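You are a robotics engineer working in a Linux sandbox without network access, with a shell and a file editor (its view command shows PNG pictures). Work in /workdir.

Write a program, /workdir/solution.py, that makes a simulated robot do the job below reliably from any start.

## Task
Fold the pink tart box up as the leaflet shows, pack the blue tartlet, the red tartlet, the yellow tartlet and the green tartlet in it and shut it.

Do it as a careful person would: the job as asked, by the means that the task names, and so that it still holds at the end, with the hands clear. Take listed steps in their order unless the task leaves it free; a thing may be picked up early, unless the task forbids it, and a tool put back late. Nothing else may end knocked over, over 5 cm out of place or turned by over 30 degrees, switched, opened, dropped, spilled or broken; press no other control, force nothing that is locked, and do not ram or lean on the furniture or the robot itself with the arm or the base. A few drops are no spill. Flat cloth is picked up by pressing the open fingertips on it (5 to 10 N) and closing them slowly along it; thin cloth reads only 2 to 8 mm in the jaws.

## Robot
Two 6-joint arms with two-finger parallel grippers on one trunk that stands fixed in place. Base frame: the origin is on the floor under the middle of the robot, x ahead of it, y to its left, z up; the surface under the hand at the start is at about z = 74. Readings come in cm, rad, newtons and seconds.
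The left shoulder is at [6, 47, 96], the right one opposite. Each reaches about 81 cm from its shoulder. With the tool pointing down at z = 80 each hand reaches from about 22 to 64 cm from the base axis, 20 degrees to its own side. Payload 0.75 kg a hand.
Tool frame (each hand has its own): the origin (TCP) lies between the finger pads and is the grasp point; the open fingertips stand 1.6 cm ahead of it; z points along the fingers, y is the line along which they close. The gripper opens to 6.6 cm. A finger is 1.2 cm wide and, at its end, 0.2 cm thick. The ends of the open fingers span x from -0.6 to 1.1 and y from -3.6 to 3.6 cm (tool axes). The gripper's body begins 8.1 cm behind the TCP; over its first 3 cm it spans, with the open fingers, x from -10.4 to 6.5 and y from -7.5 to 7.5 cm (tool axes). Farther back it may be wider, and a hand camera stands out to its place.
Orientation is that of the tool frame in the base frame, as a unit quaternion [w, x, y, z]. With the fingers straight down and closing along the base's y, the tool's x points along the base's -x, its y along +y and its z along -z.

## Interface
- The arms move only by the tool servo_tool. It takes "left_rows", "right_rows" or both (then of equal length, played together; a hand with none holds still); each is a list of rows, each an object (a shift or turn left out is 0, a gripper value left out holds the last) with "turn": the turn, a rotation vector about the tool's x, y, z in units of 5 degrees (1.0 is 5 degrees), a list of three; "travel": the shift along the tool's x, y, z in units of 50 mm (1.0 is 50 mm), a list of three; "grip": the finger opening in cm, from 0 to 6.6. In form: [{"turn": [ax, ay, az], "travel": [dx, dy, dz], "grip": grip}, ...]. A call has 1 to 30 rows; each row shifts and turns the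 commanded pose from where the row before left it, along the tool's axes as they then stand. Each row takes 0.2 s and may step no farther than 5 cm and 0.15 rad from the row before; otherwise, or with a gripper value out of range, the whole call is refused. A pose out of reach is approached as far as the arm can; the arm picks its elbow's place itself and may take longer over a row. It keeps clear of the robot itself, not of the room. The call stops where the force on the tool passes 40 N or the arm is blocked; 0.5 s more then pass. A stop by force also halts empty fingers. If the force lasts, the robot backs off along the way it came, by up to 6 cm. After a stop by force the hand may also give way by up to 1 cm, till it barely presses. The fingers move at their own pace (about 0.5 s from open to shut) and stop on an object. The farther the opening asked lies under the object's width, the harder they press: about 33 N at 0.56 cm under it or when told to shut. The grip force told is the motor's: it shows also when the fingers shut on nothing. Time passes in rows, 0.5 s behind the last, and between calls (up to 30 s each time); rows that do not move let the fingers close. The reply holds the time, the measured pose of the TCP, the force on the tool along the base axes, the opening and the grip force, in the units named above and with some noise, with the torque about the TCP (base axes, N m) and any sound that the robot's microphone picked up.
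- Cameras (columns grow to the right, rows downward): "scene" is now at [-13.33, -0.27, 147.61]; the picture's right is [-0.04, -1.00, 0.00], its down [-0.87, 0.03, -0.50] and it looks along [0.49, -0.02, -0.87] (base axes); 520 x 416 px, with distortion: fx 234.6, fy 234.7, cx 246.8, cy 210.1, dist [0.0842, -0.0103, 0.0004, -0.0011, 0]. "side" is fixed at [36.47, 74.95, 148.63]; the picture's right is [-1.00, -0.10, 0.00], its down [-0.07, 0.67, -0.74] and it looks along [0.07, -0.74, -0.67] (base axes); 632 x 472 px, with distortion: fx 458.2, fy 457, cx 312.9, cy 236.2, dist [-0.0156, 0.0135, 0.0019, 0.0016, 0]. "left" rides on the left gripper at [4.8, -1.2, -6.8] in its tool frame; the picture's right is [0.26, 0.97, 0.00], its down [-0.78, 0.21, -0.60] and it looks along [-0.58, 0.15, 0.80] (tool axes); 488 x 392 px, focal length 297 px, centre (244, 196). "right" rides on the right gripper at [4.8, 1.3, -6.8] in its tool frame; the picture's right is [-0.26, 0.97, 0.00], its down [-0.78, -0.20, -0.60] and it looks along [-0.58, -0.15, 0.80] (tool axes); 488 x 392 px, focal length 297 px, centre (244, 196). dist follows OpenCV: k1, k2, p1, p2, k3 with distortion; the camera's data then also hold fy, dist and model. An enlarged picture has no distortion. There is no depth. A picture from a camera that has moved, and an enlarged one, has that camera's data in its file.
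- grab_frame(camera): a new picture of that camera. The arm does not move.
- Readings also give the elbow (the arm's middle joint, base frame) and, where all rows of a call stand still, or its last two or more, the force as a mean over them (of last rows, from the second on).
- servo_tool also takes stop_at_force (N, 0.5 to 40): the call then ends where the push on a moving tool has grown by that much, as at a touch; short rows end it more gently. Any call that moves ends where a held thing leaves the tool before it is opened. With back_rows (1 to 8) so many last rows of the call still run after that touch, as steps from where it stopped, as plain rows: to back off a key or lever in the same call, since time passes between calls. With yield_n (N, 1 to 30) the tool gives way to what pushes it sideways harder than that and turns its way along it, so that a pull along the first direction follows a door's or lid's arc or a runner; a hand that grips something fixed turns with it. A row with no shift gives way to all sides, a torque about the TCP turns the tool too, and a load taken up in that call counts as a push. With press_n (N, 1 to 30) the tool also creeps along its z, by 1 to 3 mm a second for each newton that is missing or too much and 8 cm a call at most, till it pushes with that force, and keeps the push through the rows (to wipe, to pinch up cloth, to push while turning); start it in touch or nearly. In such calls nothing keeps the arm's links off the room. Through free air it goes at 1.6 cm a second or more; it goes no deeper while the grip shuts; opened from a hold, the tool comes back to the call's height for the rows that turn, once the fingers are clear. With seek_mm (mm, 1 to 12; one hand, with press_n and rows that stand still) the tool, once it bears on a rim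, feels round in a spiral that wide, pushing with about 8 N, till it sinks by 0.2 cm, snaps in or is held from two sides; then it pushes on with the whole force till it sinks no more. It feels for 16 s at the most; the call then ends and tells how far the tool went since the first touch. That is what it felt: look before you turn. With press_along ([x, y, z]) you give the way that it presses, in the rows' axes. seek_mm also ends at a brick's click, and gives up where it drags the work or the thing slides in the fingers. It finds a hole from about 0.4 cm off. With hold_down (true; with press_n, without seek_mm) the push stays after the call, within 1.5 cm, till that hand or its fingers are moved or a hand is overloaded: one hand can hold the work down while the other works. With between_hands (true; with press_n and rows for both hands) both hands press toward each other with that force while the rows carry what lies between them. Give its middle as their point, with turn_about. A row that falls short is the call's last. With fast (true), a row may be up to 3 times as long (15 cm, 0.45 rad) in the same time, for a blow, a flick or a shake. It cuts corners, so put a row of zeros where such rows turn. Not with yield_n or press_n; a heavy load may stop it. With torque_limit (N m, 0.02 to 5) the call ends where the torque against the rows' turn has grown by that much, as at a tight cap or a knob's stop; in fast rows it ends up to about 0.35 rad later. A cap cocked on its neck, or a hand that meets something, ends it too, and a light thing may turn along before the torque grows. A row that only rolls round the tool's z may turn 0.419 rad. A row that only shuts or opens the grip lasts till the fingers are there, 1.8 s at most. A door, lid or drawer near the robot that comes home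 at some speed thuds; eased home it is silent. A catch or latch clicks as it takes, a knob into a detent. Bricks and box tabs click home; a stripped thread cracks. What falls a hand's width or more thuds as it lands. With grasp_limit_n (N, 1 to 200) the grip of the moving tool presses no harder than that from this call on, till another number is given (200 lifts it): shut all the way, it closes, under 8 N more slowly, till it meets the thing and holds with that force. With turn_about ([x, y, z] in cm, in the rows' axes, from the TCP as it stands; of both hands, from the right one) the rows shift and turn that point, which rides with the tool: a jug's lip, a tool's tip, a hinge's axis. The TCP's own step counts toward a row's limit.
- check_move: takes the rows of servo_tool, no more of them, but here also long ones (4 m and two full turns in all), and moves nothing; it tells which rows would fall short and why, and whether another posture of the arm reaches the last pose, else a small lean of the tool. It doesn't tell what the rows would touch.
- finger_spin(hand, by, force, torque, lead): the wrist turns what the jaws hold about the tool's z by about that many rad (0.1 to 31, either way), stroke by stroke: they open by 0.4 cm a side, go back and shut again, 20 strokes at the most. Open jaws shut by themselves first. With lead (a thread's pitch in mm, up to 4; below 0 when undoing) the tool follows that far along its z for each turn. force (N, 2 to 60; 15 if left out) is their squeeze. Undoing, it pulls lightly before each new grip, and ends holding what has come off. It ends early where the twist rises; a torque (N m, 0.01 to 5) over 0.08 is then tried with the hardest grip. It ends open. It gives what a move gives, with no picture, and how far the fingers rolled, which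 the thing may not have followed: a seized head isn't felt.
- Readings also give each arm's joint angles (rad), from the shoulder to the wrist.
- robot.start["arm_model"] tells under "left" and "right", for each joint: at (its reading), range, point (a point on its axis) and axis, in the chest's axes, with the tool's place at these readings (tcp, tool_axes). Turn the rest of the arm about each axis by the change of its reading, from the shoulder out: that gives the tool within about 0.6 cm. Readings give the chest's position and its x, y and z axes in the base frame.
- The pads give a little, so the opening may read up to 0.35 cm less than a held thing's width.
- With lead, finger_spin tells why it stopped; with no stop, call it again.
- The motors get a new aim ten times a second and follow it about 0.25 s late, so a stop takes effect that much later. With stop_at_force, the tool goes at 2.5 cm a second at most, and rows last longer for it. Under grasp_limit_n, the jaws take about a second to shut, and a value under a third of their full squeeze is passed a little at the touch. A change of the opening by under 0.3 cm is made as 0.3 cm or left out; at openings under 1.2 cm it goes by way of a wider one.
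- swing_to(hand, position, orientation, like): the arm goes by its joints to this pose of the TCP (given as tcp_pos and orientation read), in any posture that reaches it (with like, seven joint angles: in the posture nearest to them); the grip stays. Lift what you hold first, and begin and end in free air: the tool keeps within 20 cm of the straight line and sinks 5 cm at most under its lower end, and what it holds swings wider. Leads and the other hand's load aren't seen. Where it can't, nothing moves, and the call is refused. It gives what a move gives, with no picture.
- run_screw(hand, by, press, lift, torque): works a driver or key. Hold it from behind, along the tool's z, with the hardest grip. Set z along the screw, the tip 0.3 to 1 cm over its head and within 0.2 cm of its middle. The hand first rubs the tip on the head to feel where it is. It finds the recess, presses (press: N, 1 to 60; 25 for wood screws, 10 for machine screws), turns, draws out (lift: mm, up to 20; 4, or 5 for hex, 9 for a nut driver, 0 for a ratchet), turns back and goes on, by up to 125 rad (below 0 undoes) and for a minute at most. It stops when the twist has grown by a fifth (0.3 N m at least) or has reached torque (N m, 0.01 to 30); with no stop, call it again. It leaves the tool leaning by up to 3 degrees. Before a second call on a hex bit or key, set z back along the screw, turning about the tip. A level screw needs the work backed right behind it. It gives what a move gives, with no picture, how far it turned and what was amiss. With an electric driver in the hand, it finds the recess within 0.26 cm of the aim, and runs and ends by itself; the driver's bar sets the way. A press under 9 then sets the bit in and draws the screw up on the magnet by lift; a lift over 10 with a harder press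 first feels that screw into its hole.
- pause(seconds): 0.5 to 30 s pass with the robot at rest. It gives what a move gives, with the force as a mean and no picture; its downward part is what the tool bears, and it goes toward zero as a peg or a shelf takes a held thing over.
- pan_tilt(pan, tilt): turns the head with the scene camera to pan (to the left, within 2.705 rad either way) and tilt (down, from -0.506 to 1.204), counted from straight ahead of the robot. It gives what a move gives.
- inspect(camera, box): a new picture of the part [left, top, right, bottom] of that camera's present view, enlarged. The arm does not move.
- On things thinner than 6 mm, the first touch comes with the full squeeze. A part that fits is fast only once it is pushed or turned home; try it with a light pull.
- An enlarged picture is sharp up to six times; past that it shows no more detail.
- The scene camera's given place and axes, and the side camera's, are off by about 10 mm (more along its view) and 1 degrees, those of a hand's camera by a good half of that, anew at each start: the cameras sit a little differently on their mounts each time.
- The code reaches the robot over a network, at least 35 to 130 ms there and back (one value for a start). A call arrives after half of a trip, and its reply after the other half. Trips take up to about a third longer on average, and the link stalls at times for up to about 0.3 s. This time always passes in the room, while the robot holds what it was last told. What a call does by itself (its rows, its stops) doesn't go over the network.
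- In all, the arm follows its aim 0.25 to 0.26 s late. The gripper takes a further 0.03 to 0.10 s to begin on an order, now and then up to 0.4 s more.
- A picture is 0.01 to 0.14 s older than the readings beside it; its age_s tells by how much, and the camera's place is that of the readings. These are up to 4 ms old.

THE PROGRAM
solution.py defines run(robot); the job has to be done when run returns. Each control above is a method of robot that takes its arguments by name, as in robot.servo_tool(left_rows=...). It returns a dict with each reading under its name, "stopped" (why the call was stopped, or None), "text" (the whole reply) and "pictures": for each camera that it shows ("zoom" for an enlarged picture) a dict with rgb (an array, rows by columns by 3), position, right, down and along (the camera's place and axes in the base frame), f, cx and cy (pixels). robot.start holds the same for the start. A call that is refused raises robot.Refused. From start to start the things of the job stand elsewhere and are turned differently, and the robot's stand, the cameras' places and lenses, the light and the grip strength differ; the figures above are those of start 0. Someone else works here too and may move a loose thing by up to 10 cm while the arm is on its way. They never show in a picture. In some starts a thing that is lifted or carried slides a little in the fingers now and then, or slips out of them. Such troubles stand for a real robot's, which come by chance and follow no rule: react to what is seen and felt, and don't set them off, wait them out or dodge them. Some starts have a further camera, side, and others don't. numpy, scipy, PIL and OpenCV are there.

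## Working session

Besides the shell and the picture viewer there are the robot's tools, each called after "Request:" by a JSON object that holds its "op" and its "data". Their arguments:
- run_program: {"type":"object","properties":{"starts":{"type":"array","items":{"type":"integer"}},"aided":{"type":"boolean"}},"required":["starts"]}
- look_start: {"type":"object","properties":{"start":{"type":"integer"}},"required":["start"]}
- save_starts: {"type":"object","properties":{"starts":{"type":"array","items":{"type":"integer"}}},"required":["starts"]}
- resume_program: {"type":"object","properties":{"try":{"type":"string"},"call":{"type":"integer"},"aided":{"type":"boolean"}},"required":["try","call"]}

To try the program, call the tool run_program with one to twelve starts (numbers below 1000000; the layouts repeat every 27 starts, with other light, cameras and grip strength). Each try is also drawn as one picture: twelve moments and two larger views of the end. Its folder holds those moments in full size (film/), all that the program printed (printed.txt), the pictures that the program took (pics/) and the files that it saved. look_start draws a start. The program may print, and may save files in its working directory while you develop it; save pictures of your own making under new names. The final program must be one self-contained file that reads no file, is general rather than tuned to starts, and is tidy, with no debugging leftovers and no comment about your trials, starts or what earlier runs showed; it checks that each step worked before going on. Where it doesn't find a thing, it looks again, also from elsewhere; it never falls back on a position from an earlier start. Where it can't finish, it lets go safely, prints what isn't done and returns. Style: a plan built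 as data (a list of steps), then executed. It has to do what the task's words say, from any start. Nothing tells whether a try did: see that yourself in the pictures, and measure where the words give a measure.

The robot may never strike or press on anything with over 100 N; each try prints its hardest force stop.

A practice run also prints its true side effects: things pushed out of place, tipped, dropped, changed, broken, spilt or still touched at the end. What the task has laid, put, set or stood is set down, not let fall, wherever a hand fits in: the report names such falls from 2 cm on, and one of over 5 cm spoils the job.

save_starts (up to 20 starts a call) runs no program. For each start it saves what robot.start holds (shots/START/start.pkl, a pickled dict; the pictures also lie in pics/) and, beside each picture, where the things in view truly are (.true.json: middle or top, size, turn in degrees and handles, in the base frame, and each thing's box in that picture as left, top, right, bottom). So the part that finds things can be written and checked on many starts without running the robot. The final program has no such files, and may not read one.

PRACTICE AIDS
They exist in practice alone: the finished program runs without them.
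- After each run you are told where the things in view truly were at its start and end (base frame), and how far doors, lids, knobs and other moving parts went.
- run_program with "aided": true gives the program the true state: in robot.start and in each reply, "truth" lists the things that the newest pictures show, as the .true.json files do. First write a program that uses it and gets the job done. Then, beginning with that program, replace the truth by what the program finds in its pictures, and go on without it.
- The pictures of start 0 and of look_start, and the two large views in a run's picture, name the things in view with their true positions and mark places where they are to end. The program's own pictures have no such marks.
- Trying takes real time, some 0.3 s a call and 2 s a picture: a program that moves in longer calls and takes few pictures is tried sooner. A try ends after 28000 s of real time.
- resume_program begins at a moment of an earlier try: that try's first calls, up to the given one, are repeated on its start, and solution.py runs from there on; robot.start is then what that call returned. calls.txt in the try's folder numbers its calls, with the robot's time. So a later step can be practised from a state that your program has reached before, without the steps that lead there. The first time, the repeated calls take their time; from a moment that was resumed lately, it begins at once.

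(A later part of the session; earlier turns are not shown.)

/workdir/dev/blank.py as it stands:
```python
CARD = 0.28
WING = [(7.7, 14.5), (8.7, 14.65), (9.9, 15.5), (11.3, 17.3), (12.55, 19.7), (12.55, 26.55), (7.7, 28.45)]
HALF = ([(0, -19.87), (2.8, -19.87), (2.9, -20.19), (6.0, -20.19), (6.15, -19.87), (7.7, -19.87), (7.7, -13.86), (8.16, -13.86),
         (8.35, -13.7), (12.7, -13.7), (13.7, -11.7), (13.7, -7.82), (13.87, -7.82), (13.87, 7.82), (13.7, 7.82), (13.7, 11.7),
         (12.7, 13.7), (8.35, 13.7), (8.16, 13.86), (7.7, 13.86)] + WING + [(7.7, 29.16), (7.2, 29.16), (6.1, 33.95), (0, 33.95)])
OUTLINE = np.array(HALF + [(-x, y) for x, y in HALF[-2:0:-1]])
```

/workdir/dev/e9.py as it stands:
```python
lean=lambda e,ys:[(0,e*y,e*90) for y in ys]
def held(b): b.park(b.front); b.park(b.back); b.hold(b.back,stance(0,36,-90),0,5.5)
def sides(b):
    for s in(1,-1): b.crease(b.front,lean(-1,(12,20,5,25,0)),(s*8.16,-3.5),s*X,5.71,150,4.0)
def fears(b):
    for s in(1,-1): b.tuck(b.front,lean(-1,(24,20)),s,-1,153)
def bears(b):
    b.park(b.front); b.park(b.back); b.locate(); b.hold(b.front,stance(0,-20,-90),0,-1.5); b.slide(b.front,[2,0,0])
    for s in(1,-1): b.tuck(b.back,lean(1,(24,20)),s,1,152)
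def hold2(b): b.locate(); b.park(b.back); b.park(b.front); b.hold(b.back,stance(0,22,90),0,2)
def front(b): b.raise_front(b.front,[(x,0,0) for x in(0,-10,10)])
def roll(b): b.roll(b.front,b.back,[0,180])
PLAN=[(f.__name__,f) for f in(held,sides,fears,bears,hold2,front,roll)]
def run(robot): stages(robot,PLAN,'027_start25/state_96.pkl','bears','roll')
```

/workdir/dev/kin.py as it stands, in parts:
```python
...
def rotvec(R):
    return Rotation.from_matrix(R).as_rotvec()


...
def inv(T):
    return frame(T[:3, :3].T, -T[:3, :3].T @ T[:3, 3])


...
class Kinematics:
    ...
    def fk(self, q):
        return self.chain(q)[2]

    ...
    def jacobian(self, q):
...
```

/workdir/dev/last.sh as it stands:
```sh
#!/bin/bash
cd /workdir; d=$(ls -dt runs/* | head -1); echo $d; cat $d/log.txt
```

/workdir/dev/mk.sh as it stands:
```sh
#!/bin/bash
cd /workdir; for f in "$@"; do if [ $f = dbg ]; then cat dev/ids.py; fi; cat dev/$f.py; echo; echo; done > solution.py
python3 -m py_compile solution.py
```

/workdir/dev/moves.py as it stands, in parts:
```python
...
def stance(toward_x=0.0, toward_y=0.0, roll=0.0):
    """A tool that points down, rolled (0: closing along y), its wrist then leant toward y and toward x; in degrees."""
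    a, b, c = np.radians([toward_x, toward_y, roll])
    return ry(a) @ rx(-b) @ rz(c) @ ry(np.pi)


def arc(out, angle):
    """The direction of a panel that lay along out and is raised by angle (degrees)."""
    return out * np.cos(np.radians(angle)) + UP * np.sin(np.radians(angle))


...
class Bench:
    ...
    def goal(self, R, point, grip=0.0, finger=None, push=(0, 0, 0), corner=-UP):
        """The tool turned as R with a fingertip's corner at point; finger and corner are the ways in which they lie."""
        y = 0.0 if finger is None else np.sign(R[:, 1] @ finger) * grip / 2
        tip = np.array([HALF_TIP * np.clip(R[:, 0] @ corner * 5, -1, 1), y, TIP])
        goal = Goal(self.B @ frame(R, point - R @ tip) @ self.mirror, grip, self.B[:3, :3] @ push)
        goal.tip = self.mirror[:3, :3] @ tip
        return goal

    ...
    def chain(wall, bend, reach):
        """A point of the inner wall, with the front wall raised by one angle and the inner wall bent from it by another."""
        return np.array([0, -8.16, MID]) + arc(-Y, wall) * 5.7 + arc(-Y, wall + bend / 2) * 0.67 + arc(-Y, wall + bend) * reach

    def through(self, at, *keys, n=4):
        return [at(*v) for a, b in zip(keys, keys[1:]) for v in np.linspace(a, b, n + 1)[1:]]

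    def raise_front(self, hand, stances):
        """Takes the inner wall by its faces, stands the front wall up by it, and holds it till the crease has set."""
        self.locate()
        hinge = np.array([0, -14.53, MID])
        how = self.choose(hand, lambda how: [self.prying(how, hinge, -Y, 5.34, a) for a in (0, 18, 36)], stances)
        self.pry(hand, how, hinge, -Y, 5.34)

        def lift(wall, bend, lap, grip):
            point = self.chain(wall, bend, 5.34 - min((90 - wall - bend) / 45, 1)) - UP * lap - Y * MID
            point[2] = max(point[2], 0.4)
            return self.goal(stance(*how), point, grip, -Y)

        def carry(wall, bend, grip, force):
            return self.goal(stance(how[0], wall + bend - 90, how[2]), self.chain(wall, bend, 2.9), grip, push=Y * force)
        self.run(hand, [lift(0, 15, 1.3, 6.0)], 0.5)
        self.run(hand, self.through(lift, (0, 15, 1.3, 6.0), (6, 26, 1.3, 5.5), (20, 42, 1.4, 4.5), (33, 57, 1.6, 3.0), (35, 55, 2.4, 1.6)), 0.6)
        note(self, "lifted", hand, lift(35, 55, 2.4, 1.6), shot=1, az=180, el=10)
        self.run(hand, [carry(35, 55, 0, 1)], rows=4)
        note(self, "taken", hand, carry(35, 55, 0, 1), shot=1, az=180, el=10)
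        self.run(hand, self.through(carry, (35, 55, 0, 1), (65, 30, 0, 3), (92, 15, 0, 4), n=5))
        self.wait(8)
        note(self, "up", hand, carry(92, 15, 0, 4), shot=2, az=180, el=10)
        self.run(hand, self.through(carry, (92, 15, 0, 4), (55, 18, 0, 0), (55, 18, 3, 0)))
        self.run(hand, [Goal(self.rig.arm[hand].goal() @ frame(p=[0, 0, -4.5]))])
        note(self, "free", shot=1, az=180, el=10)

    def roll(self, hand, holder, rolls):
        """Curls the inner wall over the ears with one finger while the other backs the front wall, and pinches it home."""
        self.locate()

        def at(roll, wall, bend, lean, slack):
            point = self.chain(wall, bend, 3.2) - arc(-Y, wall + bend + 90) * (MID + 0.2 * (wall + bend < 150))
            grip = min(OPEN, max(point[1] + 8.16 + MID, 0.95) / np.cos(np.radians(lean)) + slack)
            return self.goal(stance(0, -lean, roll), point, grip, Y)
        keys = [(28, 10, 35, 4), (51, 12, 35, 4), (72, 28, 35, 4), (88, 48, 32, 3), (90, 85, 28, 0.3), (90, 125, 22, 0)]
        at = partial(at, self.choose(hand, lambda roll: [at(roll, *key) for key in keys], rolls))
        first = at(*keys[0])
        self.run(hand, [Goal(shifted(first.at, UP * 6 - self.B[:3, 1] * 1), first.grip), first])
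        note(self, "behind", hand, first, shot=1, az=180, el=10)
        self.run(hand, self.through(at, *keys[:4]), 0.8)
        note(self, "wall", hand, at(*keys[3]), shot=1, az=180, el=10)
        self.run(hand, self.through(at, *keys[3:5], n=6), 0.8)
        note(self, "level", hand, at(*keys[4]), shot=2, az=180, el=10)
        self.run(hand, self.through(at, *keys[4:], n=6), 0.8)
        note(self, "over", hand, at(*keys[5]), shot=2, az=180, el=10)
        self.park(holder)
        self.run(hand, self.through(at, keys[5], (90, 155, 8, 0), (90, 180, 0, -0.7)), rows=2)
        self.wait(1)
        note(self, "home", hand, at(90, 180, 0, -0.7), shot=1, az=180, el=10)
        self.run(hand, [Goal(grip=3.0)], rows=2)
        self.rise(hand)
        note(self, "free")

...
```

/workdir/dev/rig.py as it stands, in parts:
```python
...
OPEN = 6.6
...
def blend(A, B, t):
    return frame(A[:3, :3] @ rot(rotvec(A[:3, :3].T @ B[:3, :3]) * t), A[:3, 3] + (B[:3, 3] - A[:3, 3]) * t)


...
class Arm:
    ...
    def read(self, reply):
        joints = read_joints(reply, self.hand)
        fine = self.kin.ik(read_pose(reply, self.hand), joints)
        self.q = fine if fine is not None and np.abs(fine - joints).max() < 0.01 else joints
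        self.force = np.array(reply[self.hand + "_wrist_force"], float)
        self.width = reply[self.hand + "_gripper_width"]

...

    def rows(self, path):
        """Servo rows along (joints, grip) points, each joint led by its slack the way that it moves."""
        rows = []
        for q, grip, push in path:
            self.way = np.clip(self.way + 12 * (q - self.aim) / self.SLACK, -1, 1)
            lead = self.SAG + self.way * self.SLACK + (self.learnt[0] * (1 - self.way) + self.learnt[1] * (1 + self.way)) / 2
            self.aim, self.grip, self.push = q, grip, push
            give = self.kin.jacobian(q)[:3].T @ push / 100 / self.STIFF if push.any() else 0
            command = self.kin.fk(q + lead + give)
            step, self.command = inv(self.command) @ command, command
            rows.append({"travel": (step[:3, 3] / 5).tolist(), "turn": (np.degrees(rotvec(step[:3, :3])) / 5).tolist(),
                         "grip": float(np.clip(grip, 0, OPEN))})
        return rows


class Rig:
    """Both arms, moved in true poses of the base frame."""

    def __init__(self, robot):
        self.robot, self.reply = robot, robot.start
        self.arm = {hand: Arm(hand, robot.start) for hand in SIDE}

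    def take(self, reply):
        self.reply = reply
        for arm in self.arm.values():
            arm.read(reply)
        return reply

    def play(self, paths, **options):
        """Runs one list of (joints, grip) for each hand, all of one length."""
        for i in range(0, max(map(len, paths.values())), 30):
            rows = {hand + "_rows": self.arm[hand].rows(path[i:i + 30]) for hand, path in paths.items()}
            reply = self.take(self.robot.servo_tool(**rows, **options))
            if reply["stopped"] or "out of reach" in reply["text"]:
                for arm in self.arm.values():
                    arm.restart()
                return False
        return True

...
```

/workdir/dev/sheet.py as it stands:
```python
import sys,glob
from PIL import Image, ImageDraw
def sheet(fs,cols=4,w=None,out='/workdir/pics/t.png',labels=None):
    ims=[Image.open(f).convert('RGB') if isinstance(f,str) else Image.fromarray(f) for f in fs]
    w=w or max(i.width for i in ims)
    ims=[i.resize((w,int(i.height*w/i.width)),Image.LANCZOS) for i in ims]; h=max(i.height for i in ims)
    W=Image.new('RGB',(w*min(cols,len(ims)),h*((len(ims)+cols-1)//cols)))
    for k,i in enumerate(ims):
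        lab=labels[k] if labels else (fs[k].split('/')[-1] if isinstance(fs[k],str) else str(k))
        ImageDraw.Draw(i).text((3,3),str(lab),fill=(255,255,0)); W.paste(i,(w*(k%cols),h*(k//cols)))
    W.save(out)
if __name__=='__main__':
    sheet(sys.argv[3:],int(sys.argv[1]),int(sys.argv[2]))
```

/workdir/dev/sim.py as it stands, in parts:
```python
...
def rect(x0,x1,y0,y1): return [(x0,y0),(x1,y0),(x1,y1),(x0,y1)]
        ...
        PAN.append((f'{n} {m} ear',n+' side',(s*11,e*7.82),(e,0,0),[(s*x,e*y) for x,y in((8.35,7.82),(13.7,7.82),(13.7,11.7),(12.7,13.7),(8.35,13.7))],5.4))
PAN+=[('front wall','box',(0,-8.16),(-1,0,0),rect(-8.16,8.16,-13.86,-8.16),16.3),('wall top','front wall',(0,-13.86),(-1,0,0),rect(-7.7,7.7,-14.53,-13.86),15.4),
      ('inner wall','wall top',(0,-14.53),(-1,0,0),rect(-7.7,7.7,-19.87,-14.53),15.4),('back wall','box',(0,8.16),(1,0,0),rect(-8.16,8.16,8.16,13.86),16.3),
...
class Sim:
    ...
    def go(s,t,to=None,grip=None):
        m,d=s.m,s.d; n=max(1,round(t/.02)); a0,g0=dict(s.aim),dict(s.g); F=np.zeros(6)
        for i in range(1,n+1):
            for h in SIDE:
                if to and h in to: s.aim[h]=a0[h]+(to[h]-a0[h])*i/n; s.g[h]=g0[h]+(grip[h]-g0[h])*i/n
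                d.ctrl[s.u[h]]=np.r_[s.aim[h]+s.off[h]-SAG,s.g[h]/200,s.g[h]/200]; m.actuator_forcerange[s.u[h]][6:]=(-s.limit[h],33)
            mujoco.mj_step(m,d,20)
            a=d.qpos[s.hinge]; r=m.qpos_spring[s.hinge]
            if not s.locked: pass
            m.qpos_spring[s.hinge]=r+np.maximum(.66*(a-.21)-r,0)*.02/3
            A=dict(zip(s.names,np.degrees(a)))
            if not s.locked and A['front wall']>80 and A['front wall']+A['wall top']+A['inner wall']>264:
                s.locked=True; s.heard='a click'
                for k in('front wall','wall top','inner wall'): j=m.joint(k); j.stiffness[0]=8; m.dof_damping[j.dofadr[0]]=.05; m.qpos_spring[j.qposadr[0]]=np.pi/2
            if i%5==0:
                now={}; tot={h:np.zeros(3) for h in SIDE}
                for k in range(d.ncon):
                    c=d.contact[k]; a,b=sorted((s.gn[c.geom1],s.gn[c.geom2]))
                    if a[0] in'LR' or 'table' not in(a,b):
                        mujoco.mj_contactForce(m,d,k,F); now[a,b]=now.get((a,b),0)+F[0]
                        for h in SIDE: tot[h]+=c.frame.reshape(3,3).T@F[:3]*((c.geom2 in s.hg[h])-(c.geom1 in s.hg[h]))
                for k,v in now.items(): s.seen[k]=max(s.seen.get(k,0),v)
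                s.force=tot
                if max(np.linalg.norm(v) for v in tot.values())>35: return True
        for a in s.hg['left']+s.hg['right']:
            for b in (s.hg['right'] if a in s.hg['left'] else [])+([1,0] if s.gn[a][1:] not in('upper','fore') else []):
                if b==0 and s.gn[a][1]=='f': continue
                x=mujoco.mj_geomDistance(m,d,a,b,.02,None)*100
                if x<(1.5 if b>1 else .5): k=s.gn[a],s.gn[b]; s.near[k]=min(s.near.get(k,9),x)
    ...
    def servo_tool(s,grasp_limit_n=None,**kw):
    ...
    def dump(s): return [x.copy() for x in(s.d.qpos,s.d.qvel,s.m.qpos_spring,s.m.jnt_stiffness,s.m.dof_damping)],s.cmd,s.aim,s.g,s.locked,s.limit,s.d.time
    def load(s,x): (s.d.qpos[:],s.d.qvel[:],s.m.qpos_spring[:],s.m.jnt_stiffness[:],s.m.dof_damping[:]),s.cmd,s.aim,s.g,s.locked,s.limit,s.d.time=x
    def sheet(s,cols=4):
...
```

View /workdir/pics/t.png

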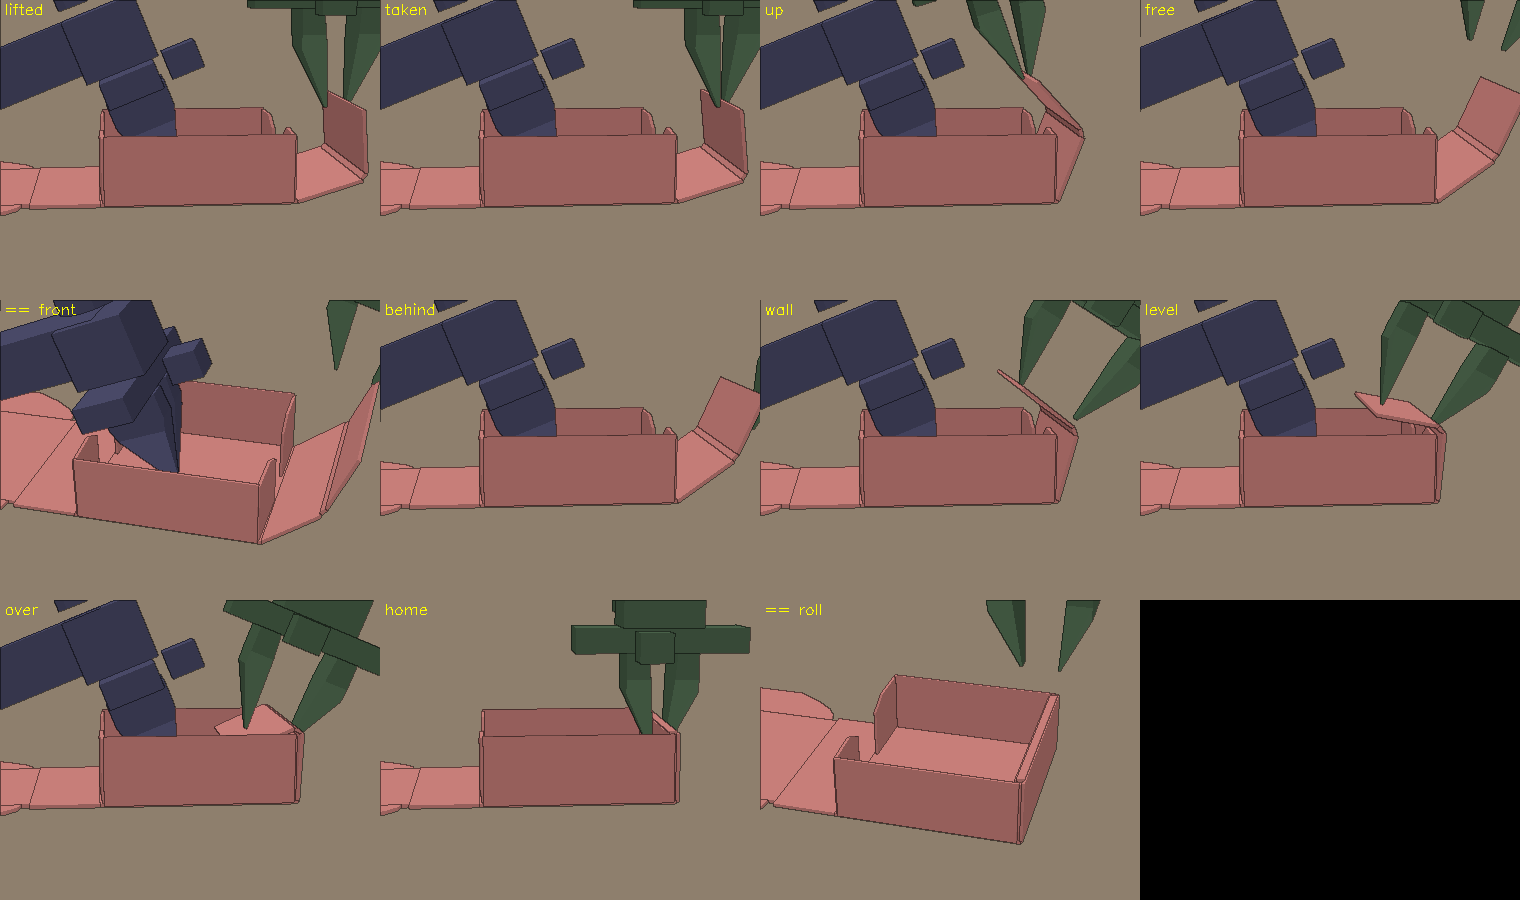

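```bash
cd /workdir; python3 - <<'E'
s=open('dev/moves.py').read()
s=s.replace("self.through(lift, (0, 15, 1.3, 6.0), (6, 26, 1.3, 5.5), (20, 42, 1.4, 4.5), (33, 57, 1.6, 3.0), (35, 55, 2.4, 1.6)), 0.6)","self.through(lift, (0, 15, 1.3, 6.0), (0, 35, 1.3, 5.0), (3, 60, 1.6, 3.5), (10, 80, 2.4, 1.6), n=5), 0.6)")
s=s.replace("lift(35, 55, 2.4, 1.6)","lift(10, 80, 2.4, 1.6)").replace("carry(35, 55, 0, 1)","carry(10, 80, 0, 1)")
s=s.replace("self.through(carry, (35, 55, 0, 1), (65, 30, 0, 3), (92, 15, 0, 4), n=5)","self.through(carry, (10, 80, 0, 1), (50, 42, 0, 3), (90, 8, 0, 4), n=7)").replace("carry(92, 15, 0, 4)","carry(90, 8, 0, 4)")
s=s.replace("self.through(carry, (92, 15, 0, 4), (55, 18, 0, 0), (55, 18, 3, 0))","self.through(carry, (90, 8, 0, 4), (55, 22, 0, 0), (55, 22, 3, 0))")
s=s.replace("return self.goal(stance(0, -lean, roll), point, grip, Y)","return self.goal(stance(0, -lean, roll), point, grip, Y, arc(-Y, wall + bend + 90) * min(bend, 100, 200 - bend) / 40)")
s=s.replace("(88, 48, 32, 3), (90, 85, 28, 0.3), (90, 125, 22, 0)]","(86, 48, 35, 3), (90, 85, 32, 0.3), (90, 125, 24, 0)]")
open('dev/moves.py','w').write(s)
E
dev/mk.sh kin blank rig calib moves dbg e9; export FROM=front BOX="(39,-3,0)" MUTE=choose,planted,pinched,pried,let,behind; python3 dev/sim.py 25 > /tmp/a.txt &  MUF=0.5 python3 dev/sim.py 25 1 | cut -c1-170; wait; cut -c1-170 /tmp/a.txt
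```

```text
#119 lifted at 0.3,-14.9,4.67 e 0.3,-0.6,0.1 g1.61/1 | fw=21 iw=32 wt=25 box=37.7,-5.7,5 | Lfp-box:7 Lfm-box:9 Rfm-table:20 Rfp-iw:15 Rfm-iw:14 Rfp-wt:5 Rfp-fw:5
#120 taken at 0.2,-14.0,4.64 e 0.2,0.2,0.1 g0.27/12 | fw=23 iw=34 wt=28 | Lfp-box:7 Lfm-box:9 Rfm-iw:16 Rfp-iw:13
#122 up at -0.1,-7.6,8.77 e -0.1,0.1,-0.6 g0.27/12 | fw=91 iw=6 lfe=90 wt=7 box=37.5,-5.8,4 | Lfp-box:12 Lfm-box:14 Rfp-iw:15 Rfm-iw:16 fw-rfe:1
#124 free  | fw=49 iw=12 lfe=88 wt=6 | Lfp-box:8 Lfm-box:9 Rfp-iw:12 Rfm-iw:13
#124 == front  |  | 
#126 wall at -0.0,-6.4,8.96 e -0.0,-0.0,-0.0 g5.38/0 | fw=83 iw=27 lfe=89 wt=24 | Lfp-box:9 Lfm-box:12 Rfp-iw:1
#127 level at -0.0,-4.6,6.78 e -0.0,-0.0,0.0 g4.75/0 | fw=88 iw=43 wt=44 | Lfp-box:6 Lfm-box:9 Rfp-iw:3
#128 over at 0.1,-5.1,4.61 e 0.1,-0.2,0.2 g3.80/2 | fw=86 iw=60 wt=64 | Lfp-box:6 Lfm-box:9 Rfp-iw:4 Rfm-fw:5 iw-lfe:1
   #131 servo_tool ['heard: a click']
#132 home at 0.2,-7.6,2.73 e 0.2,-0.3,0.1 g0.90/29 | fw=90 iw=90 ls=90 rfe=89 wt=90 box=37.6,-5.7,4 | Lfp-box:3 Lfm-box:6 Rfp-iw:30 Rfm-fw:31 fw-lfe:2 iw-lfe:8 iw-rfe:8 f
#134 free  | rfe=90 | Rfp-iw:1 Rfm-fw:1
#134 == roll  |  | 
== sim 25 time 328 calls 24 pics 0 real 15
#119 lifted at 0.3,-15.1,4.74 e 0.3,-0.7,0.2 g1.62/1 | fw=3 iw=45 wt=35 box=37.7,-5.7,5 | Lfp-box:7 Lfm-box:9 Rfm-table:20 Rfp-iw:15 Rfm-iw:14 Rfp-fw:5
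#120 taken at 0.3,-14.7,4.66 e 0.3,-0.4,0.1 g0.27/12 | fw=5 iw=43 wt=36 | Lfp-box:6 Lfm-box:9 Rfm-iw:16 Rfp-iw:14
#122 up at 0.2,-7.5,9.90 e 0.2,0.2,0.5 g0.28/12 | fw=87 iw=8 lfe=89 wt=8 box=37.6,-5.7,5 | Lfp-box:7 Lfm-box:10 Rfp-iw:13 Rfm-iw:19
#124 free  | fw=46 iw=17 lfe=88 wt=11 | Lfp-box:8 Lfm-box:11 Rfp-iw:14 Rfm-iw:16
#124 == front  |  | 
#126 wall at -0.0,-6.4,8.92 e -0.0,-0.1,-0.1 g5.37/0 | fw=80 iw=31 lfe=89 wt=27 | Lfp-box:6 Lfm-box:9 Rfp-iw:1
#127 level at -0.0,-4.6,6.73 e -0.0,-0.1,-0.0 g4.75/0 | fw=86 iw=45 wt=45 | Lfp-box:6 Lfm-box:9 Rfp-iw:2
#128 over at 0.0,-5.2,4.79 e 0.0,-0.3,0.4 g3.84/3 | fw=84 iw=64 wt=59 box=37.7,-5.7,5 | Lfp-box:7 Lfm-box:9 Rfp-iw:5 fw-lfe:1 Rfm-fw:7 iw-lfe:3
   #131 servo_tool ['heard: a click']
#132 home at 0.1,-7.6,2.80 e 0.1,-0.2,0.2 g0.90/29 | fw=90 iw=90 ls=90 rfe=89 wt=90 box=37.7,-5.6,5 | Lfp-box:3 Lfm-box:6 Rfp-iw:30 Rfm-fw:31 fw-lfe:1 iw-lfe:8 iw-rfe:8 f
#134 free  | rfe=90 | Rfp-iw:1 Rfm-fw:1
#134 == roll  |  | 
== sim 25 time 328 calls 24 pics 0 real 19
```

Request:
{"op": "resume_program", "data": {"try": "027_start25", "call": 96, "aided": true}}

```text
start 25: the program crashed; ended at 372 s after 80 calls; force stops 0; side effects: tartbox is still touched; tartbox front is still touched; tartbox inner is still touched; picture: runs/029_start25/film.png
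truly, at the start (base frame, cm): pink tart box middle [37.1, -6.0, 74.1], turned 5.0 degrees; blue tartlet middle [40.7, 36.2, 75.4], turned -72.0 degrees; pink tart box inside top [37.1, -5.8, 74.3], turned 5.0 degrees; red tartlet middle [49.4, 30.6, 75.4], turned 43.0 degrees; yellow tartlet middle [31.8, -40.3, 75.4], turned 9.0 degrees; green tartlet middle [42.1, -41.3, 75.4], turned -137.0 degrees; pink tart box back wall middle [36.1, 5.0, 74.1], turned to -0.0 degrees (shut 90.0, open 0.0); pink tart box lid middle [35.2, 15.5, 74.1], turned to 0.0 degrees (shut 90.0, open 0.0); pink tart box left back ear middle [25.2, 3.8, 74.1], turned to 0.0 degrees (shut 90.0, open 0.0); pink tart box right back ear middle [47.1, 5.7, 74.1], turned to 0.0 degrees (shut 90.0, open 0.0); pink tart box left lid wing middle [25.3, 15.0, 74.1], turned to 0.0 degrees (shut 90.0, open 0.0); pink tart box right lid wing middle [45.1, 16.7, 74.1], turned to 0.0 degrees (shut 90.0, open 0.0); pink tart box left side middle [26.1, -6.9, 74.1], turned to -0.0 degrees (shut 90.0, open 0.0); pink tart box left front ear middle [27.1, -17.6, 74.1], turned to -0.0 degrees (shut 90.0, open 0.0); pink tart box front wall middle [38.0, -17.0, 74.1], turned to -0.0 degrees (shut 90.0, open 0.0); pink tart box wall top middle [38.3, -20.1, 74.1], turned to -0.0 degrees (shut 90.0, open 0.0)
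truly, at the end (base frame, cm): pink tart box middle [39.1, -5.7, 74.1], turned 6.0 degrees; blue tartlet middle [40.7, 36.2, 75.4], turned -72.0 degrees; pink tart box inside top [39.1, -5.5, 74.3], turned 6.0 degrees; red tartlet middle [49.4, 30.6, 75.4], turned 43.0 degrees; yellow tartlet middle [31.8, -40.3, 75.4], turned 9.0 degrees; green tartlet middle [42.1, -41.3, 75.4], turned -137.0 degrees; pink tart box wall top middle [39.9, -13.5, 80.2], turned to 10.9 degrees (shut 90.0, open 0.0); pink tart box inner wall middle [39.6, -10.7, 80.0], turned to 87.6 degrees (shut 90.0, open 0.0); pink tart box front wall middle [40.0, -13.7, 77.0], turned to 91.9 degrees (shut 90.0, open 0.0); pink tart box left front ear middle [34.1, -13.6, 77.4], turned to 100.4 degrees (shut 90.0, open 0.0); pink tart box right front ear middle [45.6, -12.2, 77.4], turned to 102.2 degrees (shut 90.0, open 0.0); pink tart box left back ear middle [32.6, 1.3, 77.4], turned to 93.4 degrees (shut 90.0, open 0.0); pink tart box right back ear middle [43.9, 2.7, 77.4], turned to 90.1 degrees (shut 90.0, open 0.0); pink tart box left side middle [30.5, -6.6, 77.0], turned to 80.5 degrees (shut 90.0, open 0.0); pink tart box back wall middle [37.9, 5.3, 74.1], turned to 0.1 degrees (shut 90.0, open 0.0); pink tart box right side middle [47.6, -4.8, 77.0], turned to 81.0 degrees (shut 90.0, open 0.0)
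truly, parts that move: pink tart box back wall turns from 90 (shut) to 0 (open) degrees: -0 at the start, -0 to 0.3 on the way, 0.1 at the end; pink tart box lid turns from 90 (shut) to 0 (open) degrees: 0 at the start, -0.3 to 0 on the way, -0.1 at the end; pink tart box left back ear turns from 90 (shut) to 0 (open) degrees: 0 at the start, -10.3 to 157.1 on the way, 93.4 at the end; pink tart box right back ear turns from 90 (shut) to 0 (open) degrees: 0 at the start, -6.1 to 90.2 on the way, 90.1 at the end; pink tart box left lid wing turns from 90 (shut) to 0 (open) degrees: 0 at the start, 0 to 0 on the way, 0 at the end; pink tart box right lid wing turns from 90 (shut) to 0 (open) degrees: 0 at the start, 0 to 0 on the way, 0 at the end; pink tart box left side turns from 90 (shut) to 0 (open) degrees: -0 at the start, -0 to 83.9 on the way, 80.5 at the end; pink tart box left front ear turns from 90 (shut) to 0 (open) degrees: -0 at the start, -0 to 114.7 on the way, 100.4 at the end
Traceback (most recent call last):
  File "solution.py", line 813, in run
    def run(robot): stages(robot,PLAN,'027_start25/state_96.pkl','bears','roll')
                    ~~~~~~^^^^^^^^^^^^^^^^^^^^^^^^^^^^^^^^^^^^^^^^^^^^^^^^^^^^^^
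  File "solution.py", line 787, in stages
    try: fn(b)
         ~~^^^
  File "solution.py", line 811, in roll
    def roll(b): b.roll(b.front,b.back,[0,180])
                 ~~~~~~^^^^^^^^^^^^^^^^^^^^^^^^
  File "solution.py", line 708, in roll
    self.park(holder)
    ~~~~~~~~~^^^^^^^^
  File "solution.py", line 536, in park
    self.rise(hand)
    ~~~~~~~~~^^^^^^
  File "solution.py", line 533, in rise
    self.run(hand, [Goal(shifted(T, UP * max(TABLE + height - T[2, 3], 0)), grip)], 3.0)
    ~~~~~~~~^^^^^^^^^^^^^^^^^^^^^^^^^^^^^^^^^^^^^^^^^^^^^^^^^^^^^^^^^^^^^^^^^^^^^^^^^^^^
  File "solution.py", line 527, in run
    if not self.rig.run([{hand: goal, "rows": rows} for goal in goals], speed, **options):
           ~~~~~~~~~~~~^^^^^^^^^^^^^^^^^^^^^^^^^^^^^^^^^^^^^^^^^^^^^^^^^^^^^^^^^^^^^^^^^^
  File "solution.py", line 264, in run
    return self.play({hand: path[1:] for hand, path in paths.items()}, **options)
           ~~~~~~~~~^^^^^^^^^^^^^^^^^^^^^^^^^^^^^^^^^^^^^^^^^^^^^^^^^^^^^^^^^^^^^
  File "solution.py", line 241, in play
    reply = self.take(self.robot.servo_tool(**rows, **options))
                      ~~~~~~~~~~~~~~~~~~~~~^^^^^^^^^^^^^^^^^^^
  File "solution.py", line 747, in f
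    r=getattr(s._r,name)(**kw); s.n+=1
Refused: row 1 steps farther than a row can; nothing moved
```

```bash
cd /workdir; dev/last.sh | cut -c1-200; ls runs/029_start25/pics | tail -12
```

```text
runs/029_start25
#108 choose (0, 24, 90) [ 2.4  1.4 12.4  5.3  2.4  2.9 25.9]  | box=39.3,-5.8,5 
#112 turned at 3.6,6.8,2.00 e -0.3,-0.4,0.2 g3.04/0 | rs=84 
#119 again at 7.2,12.2,1.89 e -0.1,-0.1,0.1 g5.25/0 |  
#121 nipped at 6.5,4.4,1.74 e 0.5,0.3,-0.1 g2.34/1 | rs=91 box=39.2,-5.8,6 
#123 free  | rs=83 
#124 choose (0, 24, 90) [ 1.2  2.6 11.8  4.1  2.3  2.9  3.8]  |  
#128 turned at -4.4,6.8,2.08 e -0.4,-0.4,0.3 g3.04/0 | lbe=117 ls=84 
#135 again at -7.3,12.0,2.31 e 0.0,-0.2,0.5 g5.22/0 | lbe=65 
#137 nipped at -5.8,4.3,1.58 e 0.2,0.2,-0.2 g2.27/0 | lbe=157 ls=82 
#139 free  | lbe=94 ls=80 
#140 == bears  |  
snapshot 140
#151 == hold2  | box=39.0,-5.9,5 
snapshot 151
#152 choose (0, 0, 0) [ 2.6  2.4 13.2 13.6  2.5  1.9 24.8]  | rbe=90 
#155 planted at -0.2,-14.5,0.04 e -0.2,-0.0,-0.2 g6.08/0 |  
#156 pinched at -0.2,-14.5,-0.01 e -0.2,-0.1,-0.3 g5.63/9 | iw=2 
#158 pried at -0.2,-14.5,0.09 e -0.2,-0.1,-0.2 g5.50/6 | iw=31 wt=6 box=39.0,-5.9,6 
#159 let go at -0.0,-14.3,0.33 e -0.0,0.1,0.1 g6.02/0 | iw=12 wt=0 
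#161 lifted at 0.3,-14.7,4.73 e 0.3,-0.3,0.1 g1.60/1 | fw=8 iw=68 wt=13 box=39.1,-5.7,6 
#162 taken at 0.3,-14.3,4.65 e 0.3,-0.1,0.1 g0.19/32 | fw=7 iw=73 wt=12 
#165 up at 0.1,-6.7,9.98 e 0.1,1.0,0.6 g0.26/33 | fw=94 iw=12 lbe=93 lfe=115 rfe=120 rs=81 wt=-2 
#167 free  | fw=53 iw=26 lfe=94 rfe=94 wt=0 
#168 == front  |  
snapshot 168
#169 choose 0 [ 2.5  3.  10.  16.4  1.7  2.4 28. ]  |  
#170 behind at -0.1,-16.3,5.02 e -0.1,0.2,0.1 g5.15/0 | rfe=93 
#171 wall at -0.3,-6.2,8.84 e -0.3,0.1,-0.2 g5.34/0 | fw=89 iw=42 wt=4 
#173 level at -0.3,-4.7,6.50 e -0.3,-0.2,-0.3 g4.74/0 | fw=92 iw=74 lfe=99 rfe=100 wt=12 
#175 over at -0.1,-4.7,5.68 e -0.1,0.2,1.3 g4.13/12 | iw=87 lfe=101 rfe=102 wt=11 
191_zoom.json
191_zoom.png
206_zoom.json
206_zoom.png
209_zoom.json
209_zoom.png
210_zoom.json
210_zoom.png
215_zoom.json
215_zoom.png
217_zoom.json
217_zoom.png
```

```bash
cd /workdir; python3 dev/sheet.py 2 632 runs/029_start25/pics/{206,210,215,217}_zoom.png
```

```text
(no output)
```

View /workdir/pics/t.png

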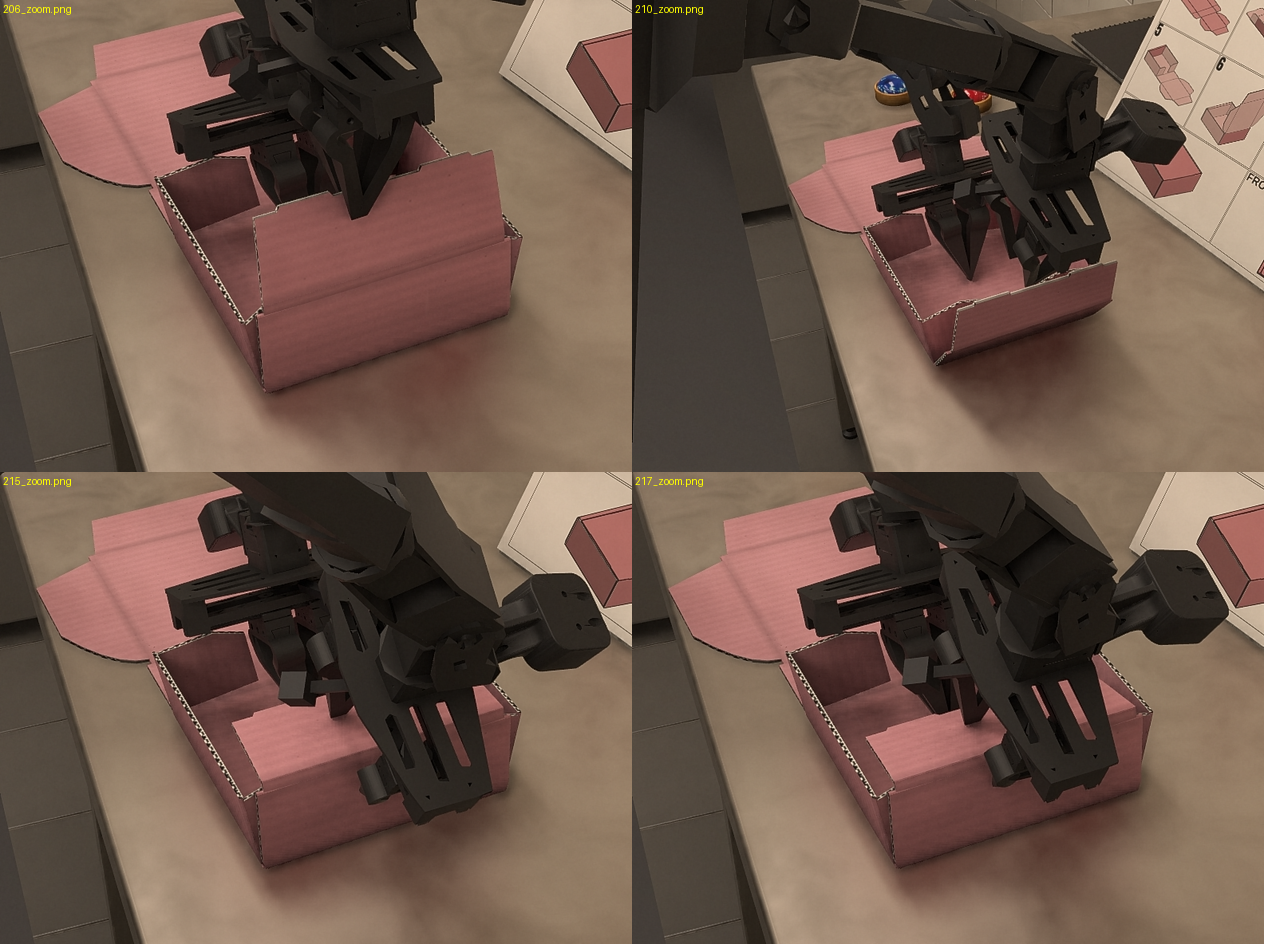

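```bash
cd /workdir; python3 - <<'E'
import json,glob
th={}
for p in glob.glob('shots/25/pics/*.true.json'):
    j=json.load(open(p))
    for t in j['things']: th[t['name']]=t
print([k for k in j if k!='things'])
for k in th:
    if any(w in k for w in('wall','flap','inside','goal of green')) or k in('pink tart box','pink tart box lid'): print({a:b for a,b in th[k].items() if a!='box'})
E
cat runs/029_start25/printed.txt | head -5; tail -5 runs/029_start25/calls.txt | cut -c1-200; ls runs/029_start25
```

```text
['time_s']
{'name': 'pink tart box', 'centre': [37.1, -6.0, 74.1], 'size': [16.3, 16.3, 0.3], 'yaw': 5.0, 'tilt': 0, 'foot_top_z': [74.0, 74.3]}
{'name': 'pink tart box inside', 'top': [37.1, -5.8, 74.3], 'size': [13.6, 12.6], 'yaw': 5.0}
{'name': 'pink tart box back wall', 'centre': [36.1, 5.0, 74.1], 'moves': 'turns', 'axis': [1.0, 0.09, 0.0], 'pivot': [36.4, 2.2, 74.1], 'now': -0.0, 'shut_open': [90.0, 0.0]}
{'name': 'pink tart box lid', 'centre': [35.2, 15.5, 74.1], 'moves': 'turns', 'axis': [1.0, 0.09, 0.0], 'pivot': [35.9, 7.8, 74.1], 'now': 0.0, 'shut_open': [90.0, 0.0]}
{'name': 'pink tart box front wall', 'centre': [38.0, -17.0, 74.1], 'moves': 'turns', 'axis': [-1.0, -0.09, 0.0], 'pivot': [37.8, -14.1, 74.1], 'now': -0.0, 'shut_open': [90.0, 0.0]}
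{'name': 'pink tart box wall top', 'centre': [38.3, -20.1, 74.1], 'moves': 'turns', 'axis': [-1.0, -0.09, 0.0], 'pivot': [38.3, -19.8, 74.1], 'now': -0.0, 'shut_open': [90.0, 0.0]}
Traceback (most recent call last):
171 368.2 s servo_tool
172 370.0 s servo_tool
173 370.1 s inspect
174 371.9 s servo_tool
175 372.0 s inspect
calls.txt
film
film.png
log.txt
pics
printed.txt
solution.py
state_140.pkl
state_151.pkl
state_168.pkl
```

```bash
cd /workdir; python3 - <<'E'
s=open('dev/rig.py').read()
a=s.index('    def rows(self, path):'); b=s.index('class Rig:')
s=s[:a]+'''    def lead(self, q, grip, push):
        """The joint command for an aim: led by the slack the way that each joint moves, and by its give under the push."""
        self.way = np.clip(self.way + 12 * (q - self.aim) / self.SLACK, -1, 1)
        self.aim, self.grip, self.push = q, grip, push
        slack = self.way * self.SLACK + (self.learnt[0] * (1 - self.way) + self.learnt[1] * (1 + self.way)) / 2
        return self.kin.fk(q + self.SAG + slack + self.kin.jacobian(q)[:3].T @ push / 100 / self.STIFF)

    def parts(self, command):
        step = inv(self.command) @ command
        return int(max(np.linalg.norm(step[:3, 3]) / 4.8, np.linalg.norm(rotvec(step[:3, :3])) / 0.145)) + 1

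    def rows(self, command, parts):
        rows, begin = [], self.command
        for i in range(1, parts + 1):
            pose = blend(begin, command, i / parts)
            step, self.command = inv(self.command) @ pose, pose
            rows.append({"travel": (step[:3, 3] / 5).tolist(), "turn": (np.degrees(rotvec(step[:3, :3])) / 5).tolist(),
                         "grip": float(np.clip(self.grip, 0, OPEN))})
        return rows


'''+s[b:]
a=s.index('        """Runs one list of'); b=s.index('            if reply["stopped"] or')
s=s[:a]+'''        """Runs one list of (joints, grip, push) for each hand, all of one length."""
        rows = {hand: [] for hand in paths}
        for points in zip(*paths.values()):
            commands = {hand: self.arm[hand].lead(*point) for hand, point in zip(paths, points)}
            parts = max(self.arm[hand].parts(command) for hand, command in commands.items())
            for hand, command in commands.items():
                rows[hand] += self.arm[hand].rows(command, parts)
        for i in range(0, max(map(len, rows.values())), 30):
            reply = self.take(self.robot.servo_tool(**{hand + "_rows": rows[hand][i:i + 30] for hand in rows}, **options))
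'''+s[b:]
open('dev/rig.py','w').write(s)
s=open('dev/moves.py').read()
s=s.replace("arc(-Y, wall + bend / 2) * 0.67","arc(-Y, wall + np.interp(bend, [0, 110, 180], [0, 18, 75])) * 0.67")
s=s.replace("(90, 8, 0, 4)","(86, 10, 0, 2)").replace("(50, 42, 0, 3)","(50, 42, 0, 2)")
s=s.replace("(86, 48, 35, 3), (90, 85, 32, 0.3), (90, 125, 24, 0)]","(86, 48, 35, 3), (90, 85, 32, 0.8), (90, 125, 24, 0.6)]").replace("(90, 155, 8, 0), (90, 180, 0, -0.7)","(90, 155, 8, 0.3), (90, 175, 0, 0), (90, 180, 0, -0.9)").replace("at(90, 180, 0, -0.7), shot=1","at(90, 180, 0, -0.9), shot=2")
open('dev/moves.py','w').write(s)
s=open('dev/sim.py').read()
s=s.replace("rect(-7.7,7.7,-14.53,-13.86),15.4)","rect(-7.7,7.7,-14.53,-13.86),66)").replace("j.stiffness[0]=8;","j.stiffness[0]=8;")
open('dev/sim.py','w').write(s)
s=open('dev/e9.py').read()
s=s.replace("'027_start25/state_96.pkl','bears','roll'","'029_start25/state_168.pkl','roll','roll'")
open('dev/e9.py','w').write(s)
E
dev/mk.sh kin blank rig calib moves dbg e9; export FROM=front BOX="(39,-3,0)" MUTE=choose,planted,pinched,pried,let,behind; sed -i 's/def load(s,x): (s.d.qpos\[:\],s.d.qvel\[:\],s.m.qpos_spring\[:\],s.m.jnt_stiffness\[:\],s.m.dof_damping\[:\]),s.cmd,s.aim,s.g,s.locked,s.limit,s.d.time=x/def load(s,x):\n        (s.d.qpos[:],s.d.qvel[:],s.m.qpos_spring[:],k,c),s.cmd,s.aim,s.g,s.locked,s.limit,s.d.time=x\n        if s.locked: s.m.jnt_stiffness[k>5]=k[k>5]; s.m.dof_damping[:]=np.maximum(c,s.m.dof_damping)/' dev/sim.py; python3 dev/sim.py 25 | cut -c1-200
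```

```text
#119 lifted at 0.3,-15.7,4.47 e 0.3,-1.1,0.1 g1.64/2 | iw=67 wt=10 box=37.7,-5.7,5 | Lfp-box:7 Lfm-box:9 Rfm-table:20 Rfp-iw:15 Rfm-iw:15 Rfp-fw:5
#120 taken at 0.3,-14.9,4.49 e 0.3,-0.5,0.2 g0.27/12 | iw=74 | Lfp-box:7 Lfm-box:9 Rfm-iw:14 Rfp-iw:12
#122 up at 0.3,-8.9,9.95 e 0.3,-0.6,0.6 g0.45/20 | fw=68 iw=39 wt=3 | Lfp-box:7 Lfm-box:9 Rfp-iw:20 Rfm-iw:25
#124 free  | fw=34 iw=30 wt=0 | Lfp-box:7 Lfm-box:10 Rfp-iw:20 Rfm-iw:28
#124 == front  |  | 
#126 wall at -0.0,-6.6,9.01 e -0.0,-0.1,-0.0 g5.15/0 | fw=81 iw=50 lfe=89 wt=5 | Lfp-box:6 Lfm-box:9 Rfp-iw:2
#127 level at -0.0,-4.7,7.10 e -0.0,0.1,0.2 g4.92/1 | fw=88 iw=74 wt=10 | Lfp-box:6 Lfm-box:9 Rfp-iw:4
#128 over at 0.0,-4.9,5.15 e 0.0,0.2,0.5 g4.11/1 | iw=101 wt=15 | Lfp-box:6 Lfm-box:9 Rfp-iw:5
   #131 servo_tool ['heard: a click']
#132 home at 0.1,-7.7,3.25 e 0.1,-0.3,0.4 g0.90/33 | fw=90 iw=90 lfe=90 ls=90 rs=91 wt=90 box=37.7,-5.6,5 | Lfp-box:3 Lfm-box:6 Rfp-iw:33 fw-lfe:81 iw-lfe:86 Rfm-fw:34 fw-rfe:51 iw-rfe:58
#134 free  | lfe=89 rs=90 | Rfp-iw:5 Rfm-fw:6 iw-lfe:1 iw-rfe:1
#134 == roll  |  | 
== sim 25 time 329 calls 24 pics 0 real 19
```

Request:
{"op": "resume_program", "data": {"try": "029_start25", "call": 168, "aided": true}}

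```text
start 25: the program ran to its end; ended at 391 s after 15 calls; force stops 0; side effects: tartbox front is still touched; tartbox inner is still touched; picture: runs/030_start25/film.png
truly, at the start (base frame, cm): pink tart box middle [37.1, -6.0, 74.1], turned 5.0 degrees; blue tartlet middle [40.7, 36.2, 75.4], turned -72.0 degrees; pink tart box inside top [37.1, -5.8, 74.3], turned 5.0 degrees; red tartlet middle [49.4, 30.6, 75.4], turned 43.0 degrees; yellow tartlet middle [31.8, -40.3, 75.4], turned 9.0 degrees; green tartlet middle [42.1, -41.3, 75.4], turned -137.0 degrees; pink tart box back wall middle [36.1, 5.0, 74.1], turned to -0.0 degrees (shut 90.0, open 0.0); pink tart box lid middle [35.2, 15.5, 74.1], turned to 0.0 degrees (shut 90.0, open 0.0); pink tart box left back ear middle [25.2, 3.8, 74.1], turned to 0.0 degrees (shut 90.0, open 0.0); pink tart box right back ear middle [47.1, 5.7, 74.1], turned to 0.0 degrees (shut 90.0, open 0.0); pink tart box left lid wing middle [25.3, 15.0, 74.1], turned to 0.0 degrees (shut 90.0, open 0.0); pink tart box right lid wing middle [45.1, 16.7, 74.1], turned to 0.0 degrees (shut 90.0, open 0.0); pink tart box left side middle [26.1, -6.9, 74.1], turned to -0.0 degrees (shut 90.0, open 0.0); pink tart box left front ear middle [27.1, -17.6, 74.1], turned to -0.0 degrees (shut 90.0, open 0.0); pink tart box front wall middle [38.0, -17.0, 74.1], turned to -0.0 degrees (shut 90.0, open 0.0); pink tart box wall top middle [38.3, -20.1, 74.1], turned to -0.0 degrees (shut 90.0, open 0.0)
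truly, at the end (base frame, cm): pink tart box middle [39.8, -7.0, 81.1], turned 6.0 degrees; blue tartlet middle [40.7, 36.2, 75.4], turned -72.0 degrees; pink tart box inside top [39.7, -6.8, 81.2], turned 6.0 degrees; red tartlet middle [49.4, 30.6, 75.4], turned 43.0 degrees; yellow tartlet middle [31.8, -40.3, 75.4], turned 9.0 degrees; green tartlet middle [42.1, -41.3, 75.4], turned -137.0 degrees; pink tart box wall top middle [40.4, -13.5, 89.0], turned to 31.1 degrees (shut 90.0, open 0.0); pink tart box inner wall middle [40.2, -11.8, 86.8], turned to 107.2 degrees (shut 90.0, open 0.0); pink tart box front wall middle [40.5, -14.3, 85.9], turned to 87.3 degrees (shut 90.0, open 0.0); pink tart box left front ear middle [35.1, -14.4, 85.9], turned to 89.3 degrees (shut 90.0, open 0.0); pink tart box right front ear middle [45.8, -13.3, 85.9], turned to 89.3 degrees (shut 90.0, open 0.0); pink tart box left side middle [31.4, -7.1, 83.9], turned to 87.3 degrees (shut 90.0, open 0.0); pink tart box right side middle [47.9, -5.5, 83.9], turned to 87.3 degrees (shut 90.0, open 0.0); pink tart box left back ear middle [33.6, 0.6, 82.1], turned to 93.0 degrees (shut 90.0, open 0.0); pink tart box right back ear middle [44.3, 1.8, 82.0], turned to 89.8 degrees (shut 90.0, open 0.0); pink tart box back wall middle [38.7, 3.6, 78.4], turned to 1.9 degrees (shut 90.0, open 0.0)
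truly, parts that move: pink tart box back wall turns from 90 (shut) to 0 (open) degrees: -0 at the start, -0 to 1.9 on the way, 1.9 at the end; pink tart box lid turns from 90 (shut) to 0 (open) degrees: 0 at the start, -0.3 to 0 on the way, -0.1 at the end; pink tart box left back ear turns from 90 (shut) to 0 (open) degrees: 0 at the start, -10.3 to 157.1 on the way, 93 at the end; pink tart box right back ear turns from 90 (shut) to 0 (open) degrees: 0 at the start, 0 to 90.2 on the way, 89.8 at the end; pink tart box left lid wing turns from 90 (shut) to 0 (open) degrees: 0 at the start, 0 to 0 on the way, 0 at the end; pink tart box right lid wing turns from 90 (shut) to 0 (open) degrees: 0 at the start, 0 to 0 on the way, 0 at the end; pink tart box left side turns from 90 (shut) to 0 (open) degrees: -0 at the start, -0 to 87.3 on the way, 87.3 at the end; pink tart box left front ear turns from 90 (shut) to 0 (open) degrees: -0 at the start, -0 to 114.7 on the way, 89.3 at the end
```

```bash
cd /workdir; dev/last.sh | cut -c1-200; python3 dev/sheet.py 2 632 $(ls runs/030_start25/pics/*_zoom.png | tail -4)
```

```text
runs/030_start25
#169 choose 0 [ 2.5  3.  10.  16.4  1.9  2.4 28.4]  |  
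#170 behind at -0.2,-16.4,4.92 e -0.2,0.1,0.1 g5.15/0 | rfe=93 
#171 wall at -0.4,-6.4,8.84 e -0.4,0.1,-0.2 g5.12/0 | fw=88 iw=42 wt=4 
#173 level at -0.4,-4.8,6.61 e -0.4,-0.0,-0.3 g4.90/1 | fw=91 iw=73 lfe=96 rfe=96 wt=12 
#175 over at -0.2,-4.8,5.37 e -0.2,0.3,0.7 g4.10/2 | iw=96 lfe=94 ls=81 rfe=95 wt=10 
#180 home at 0.5,-7.7,3.40 e 0.5,-0.3,0.6 g1.02/26 | fw=90 iw=124 lfe=90 ls=87 rfe=90 rs=87 wt=49 box=39.8,-5.4,6 
#182 free  | bw=2 fw=87 iw=107 lfe=89 rfe=89 wt=31 box=39.8,-7.0,6 t14 
#183 == roll  |  
snapshot 183
```

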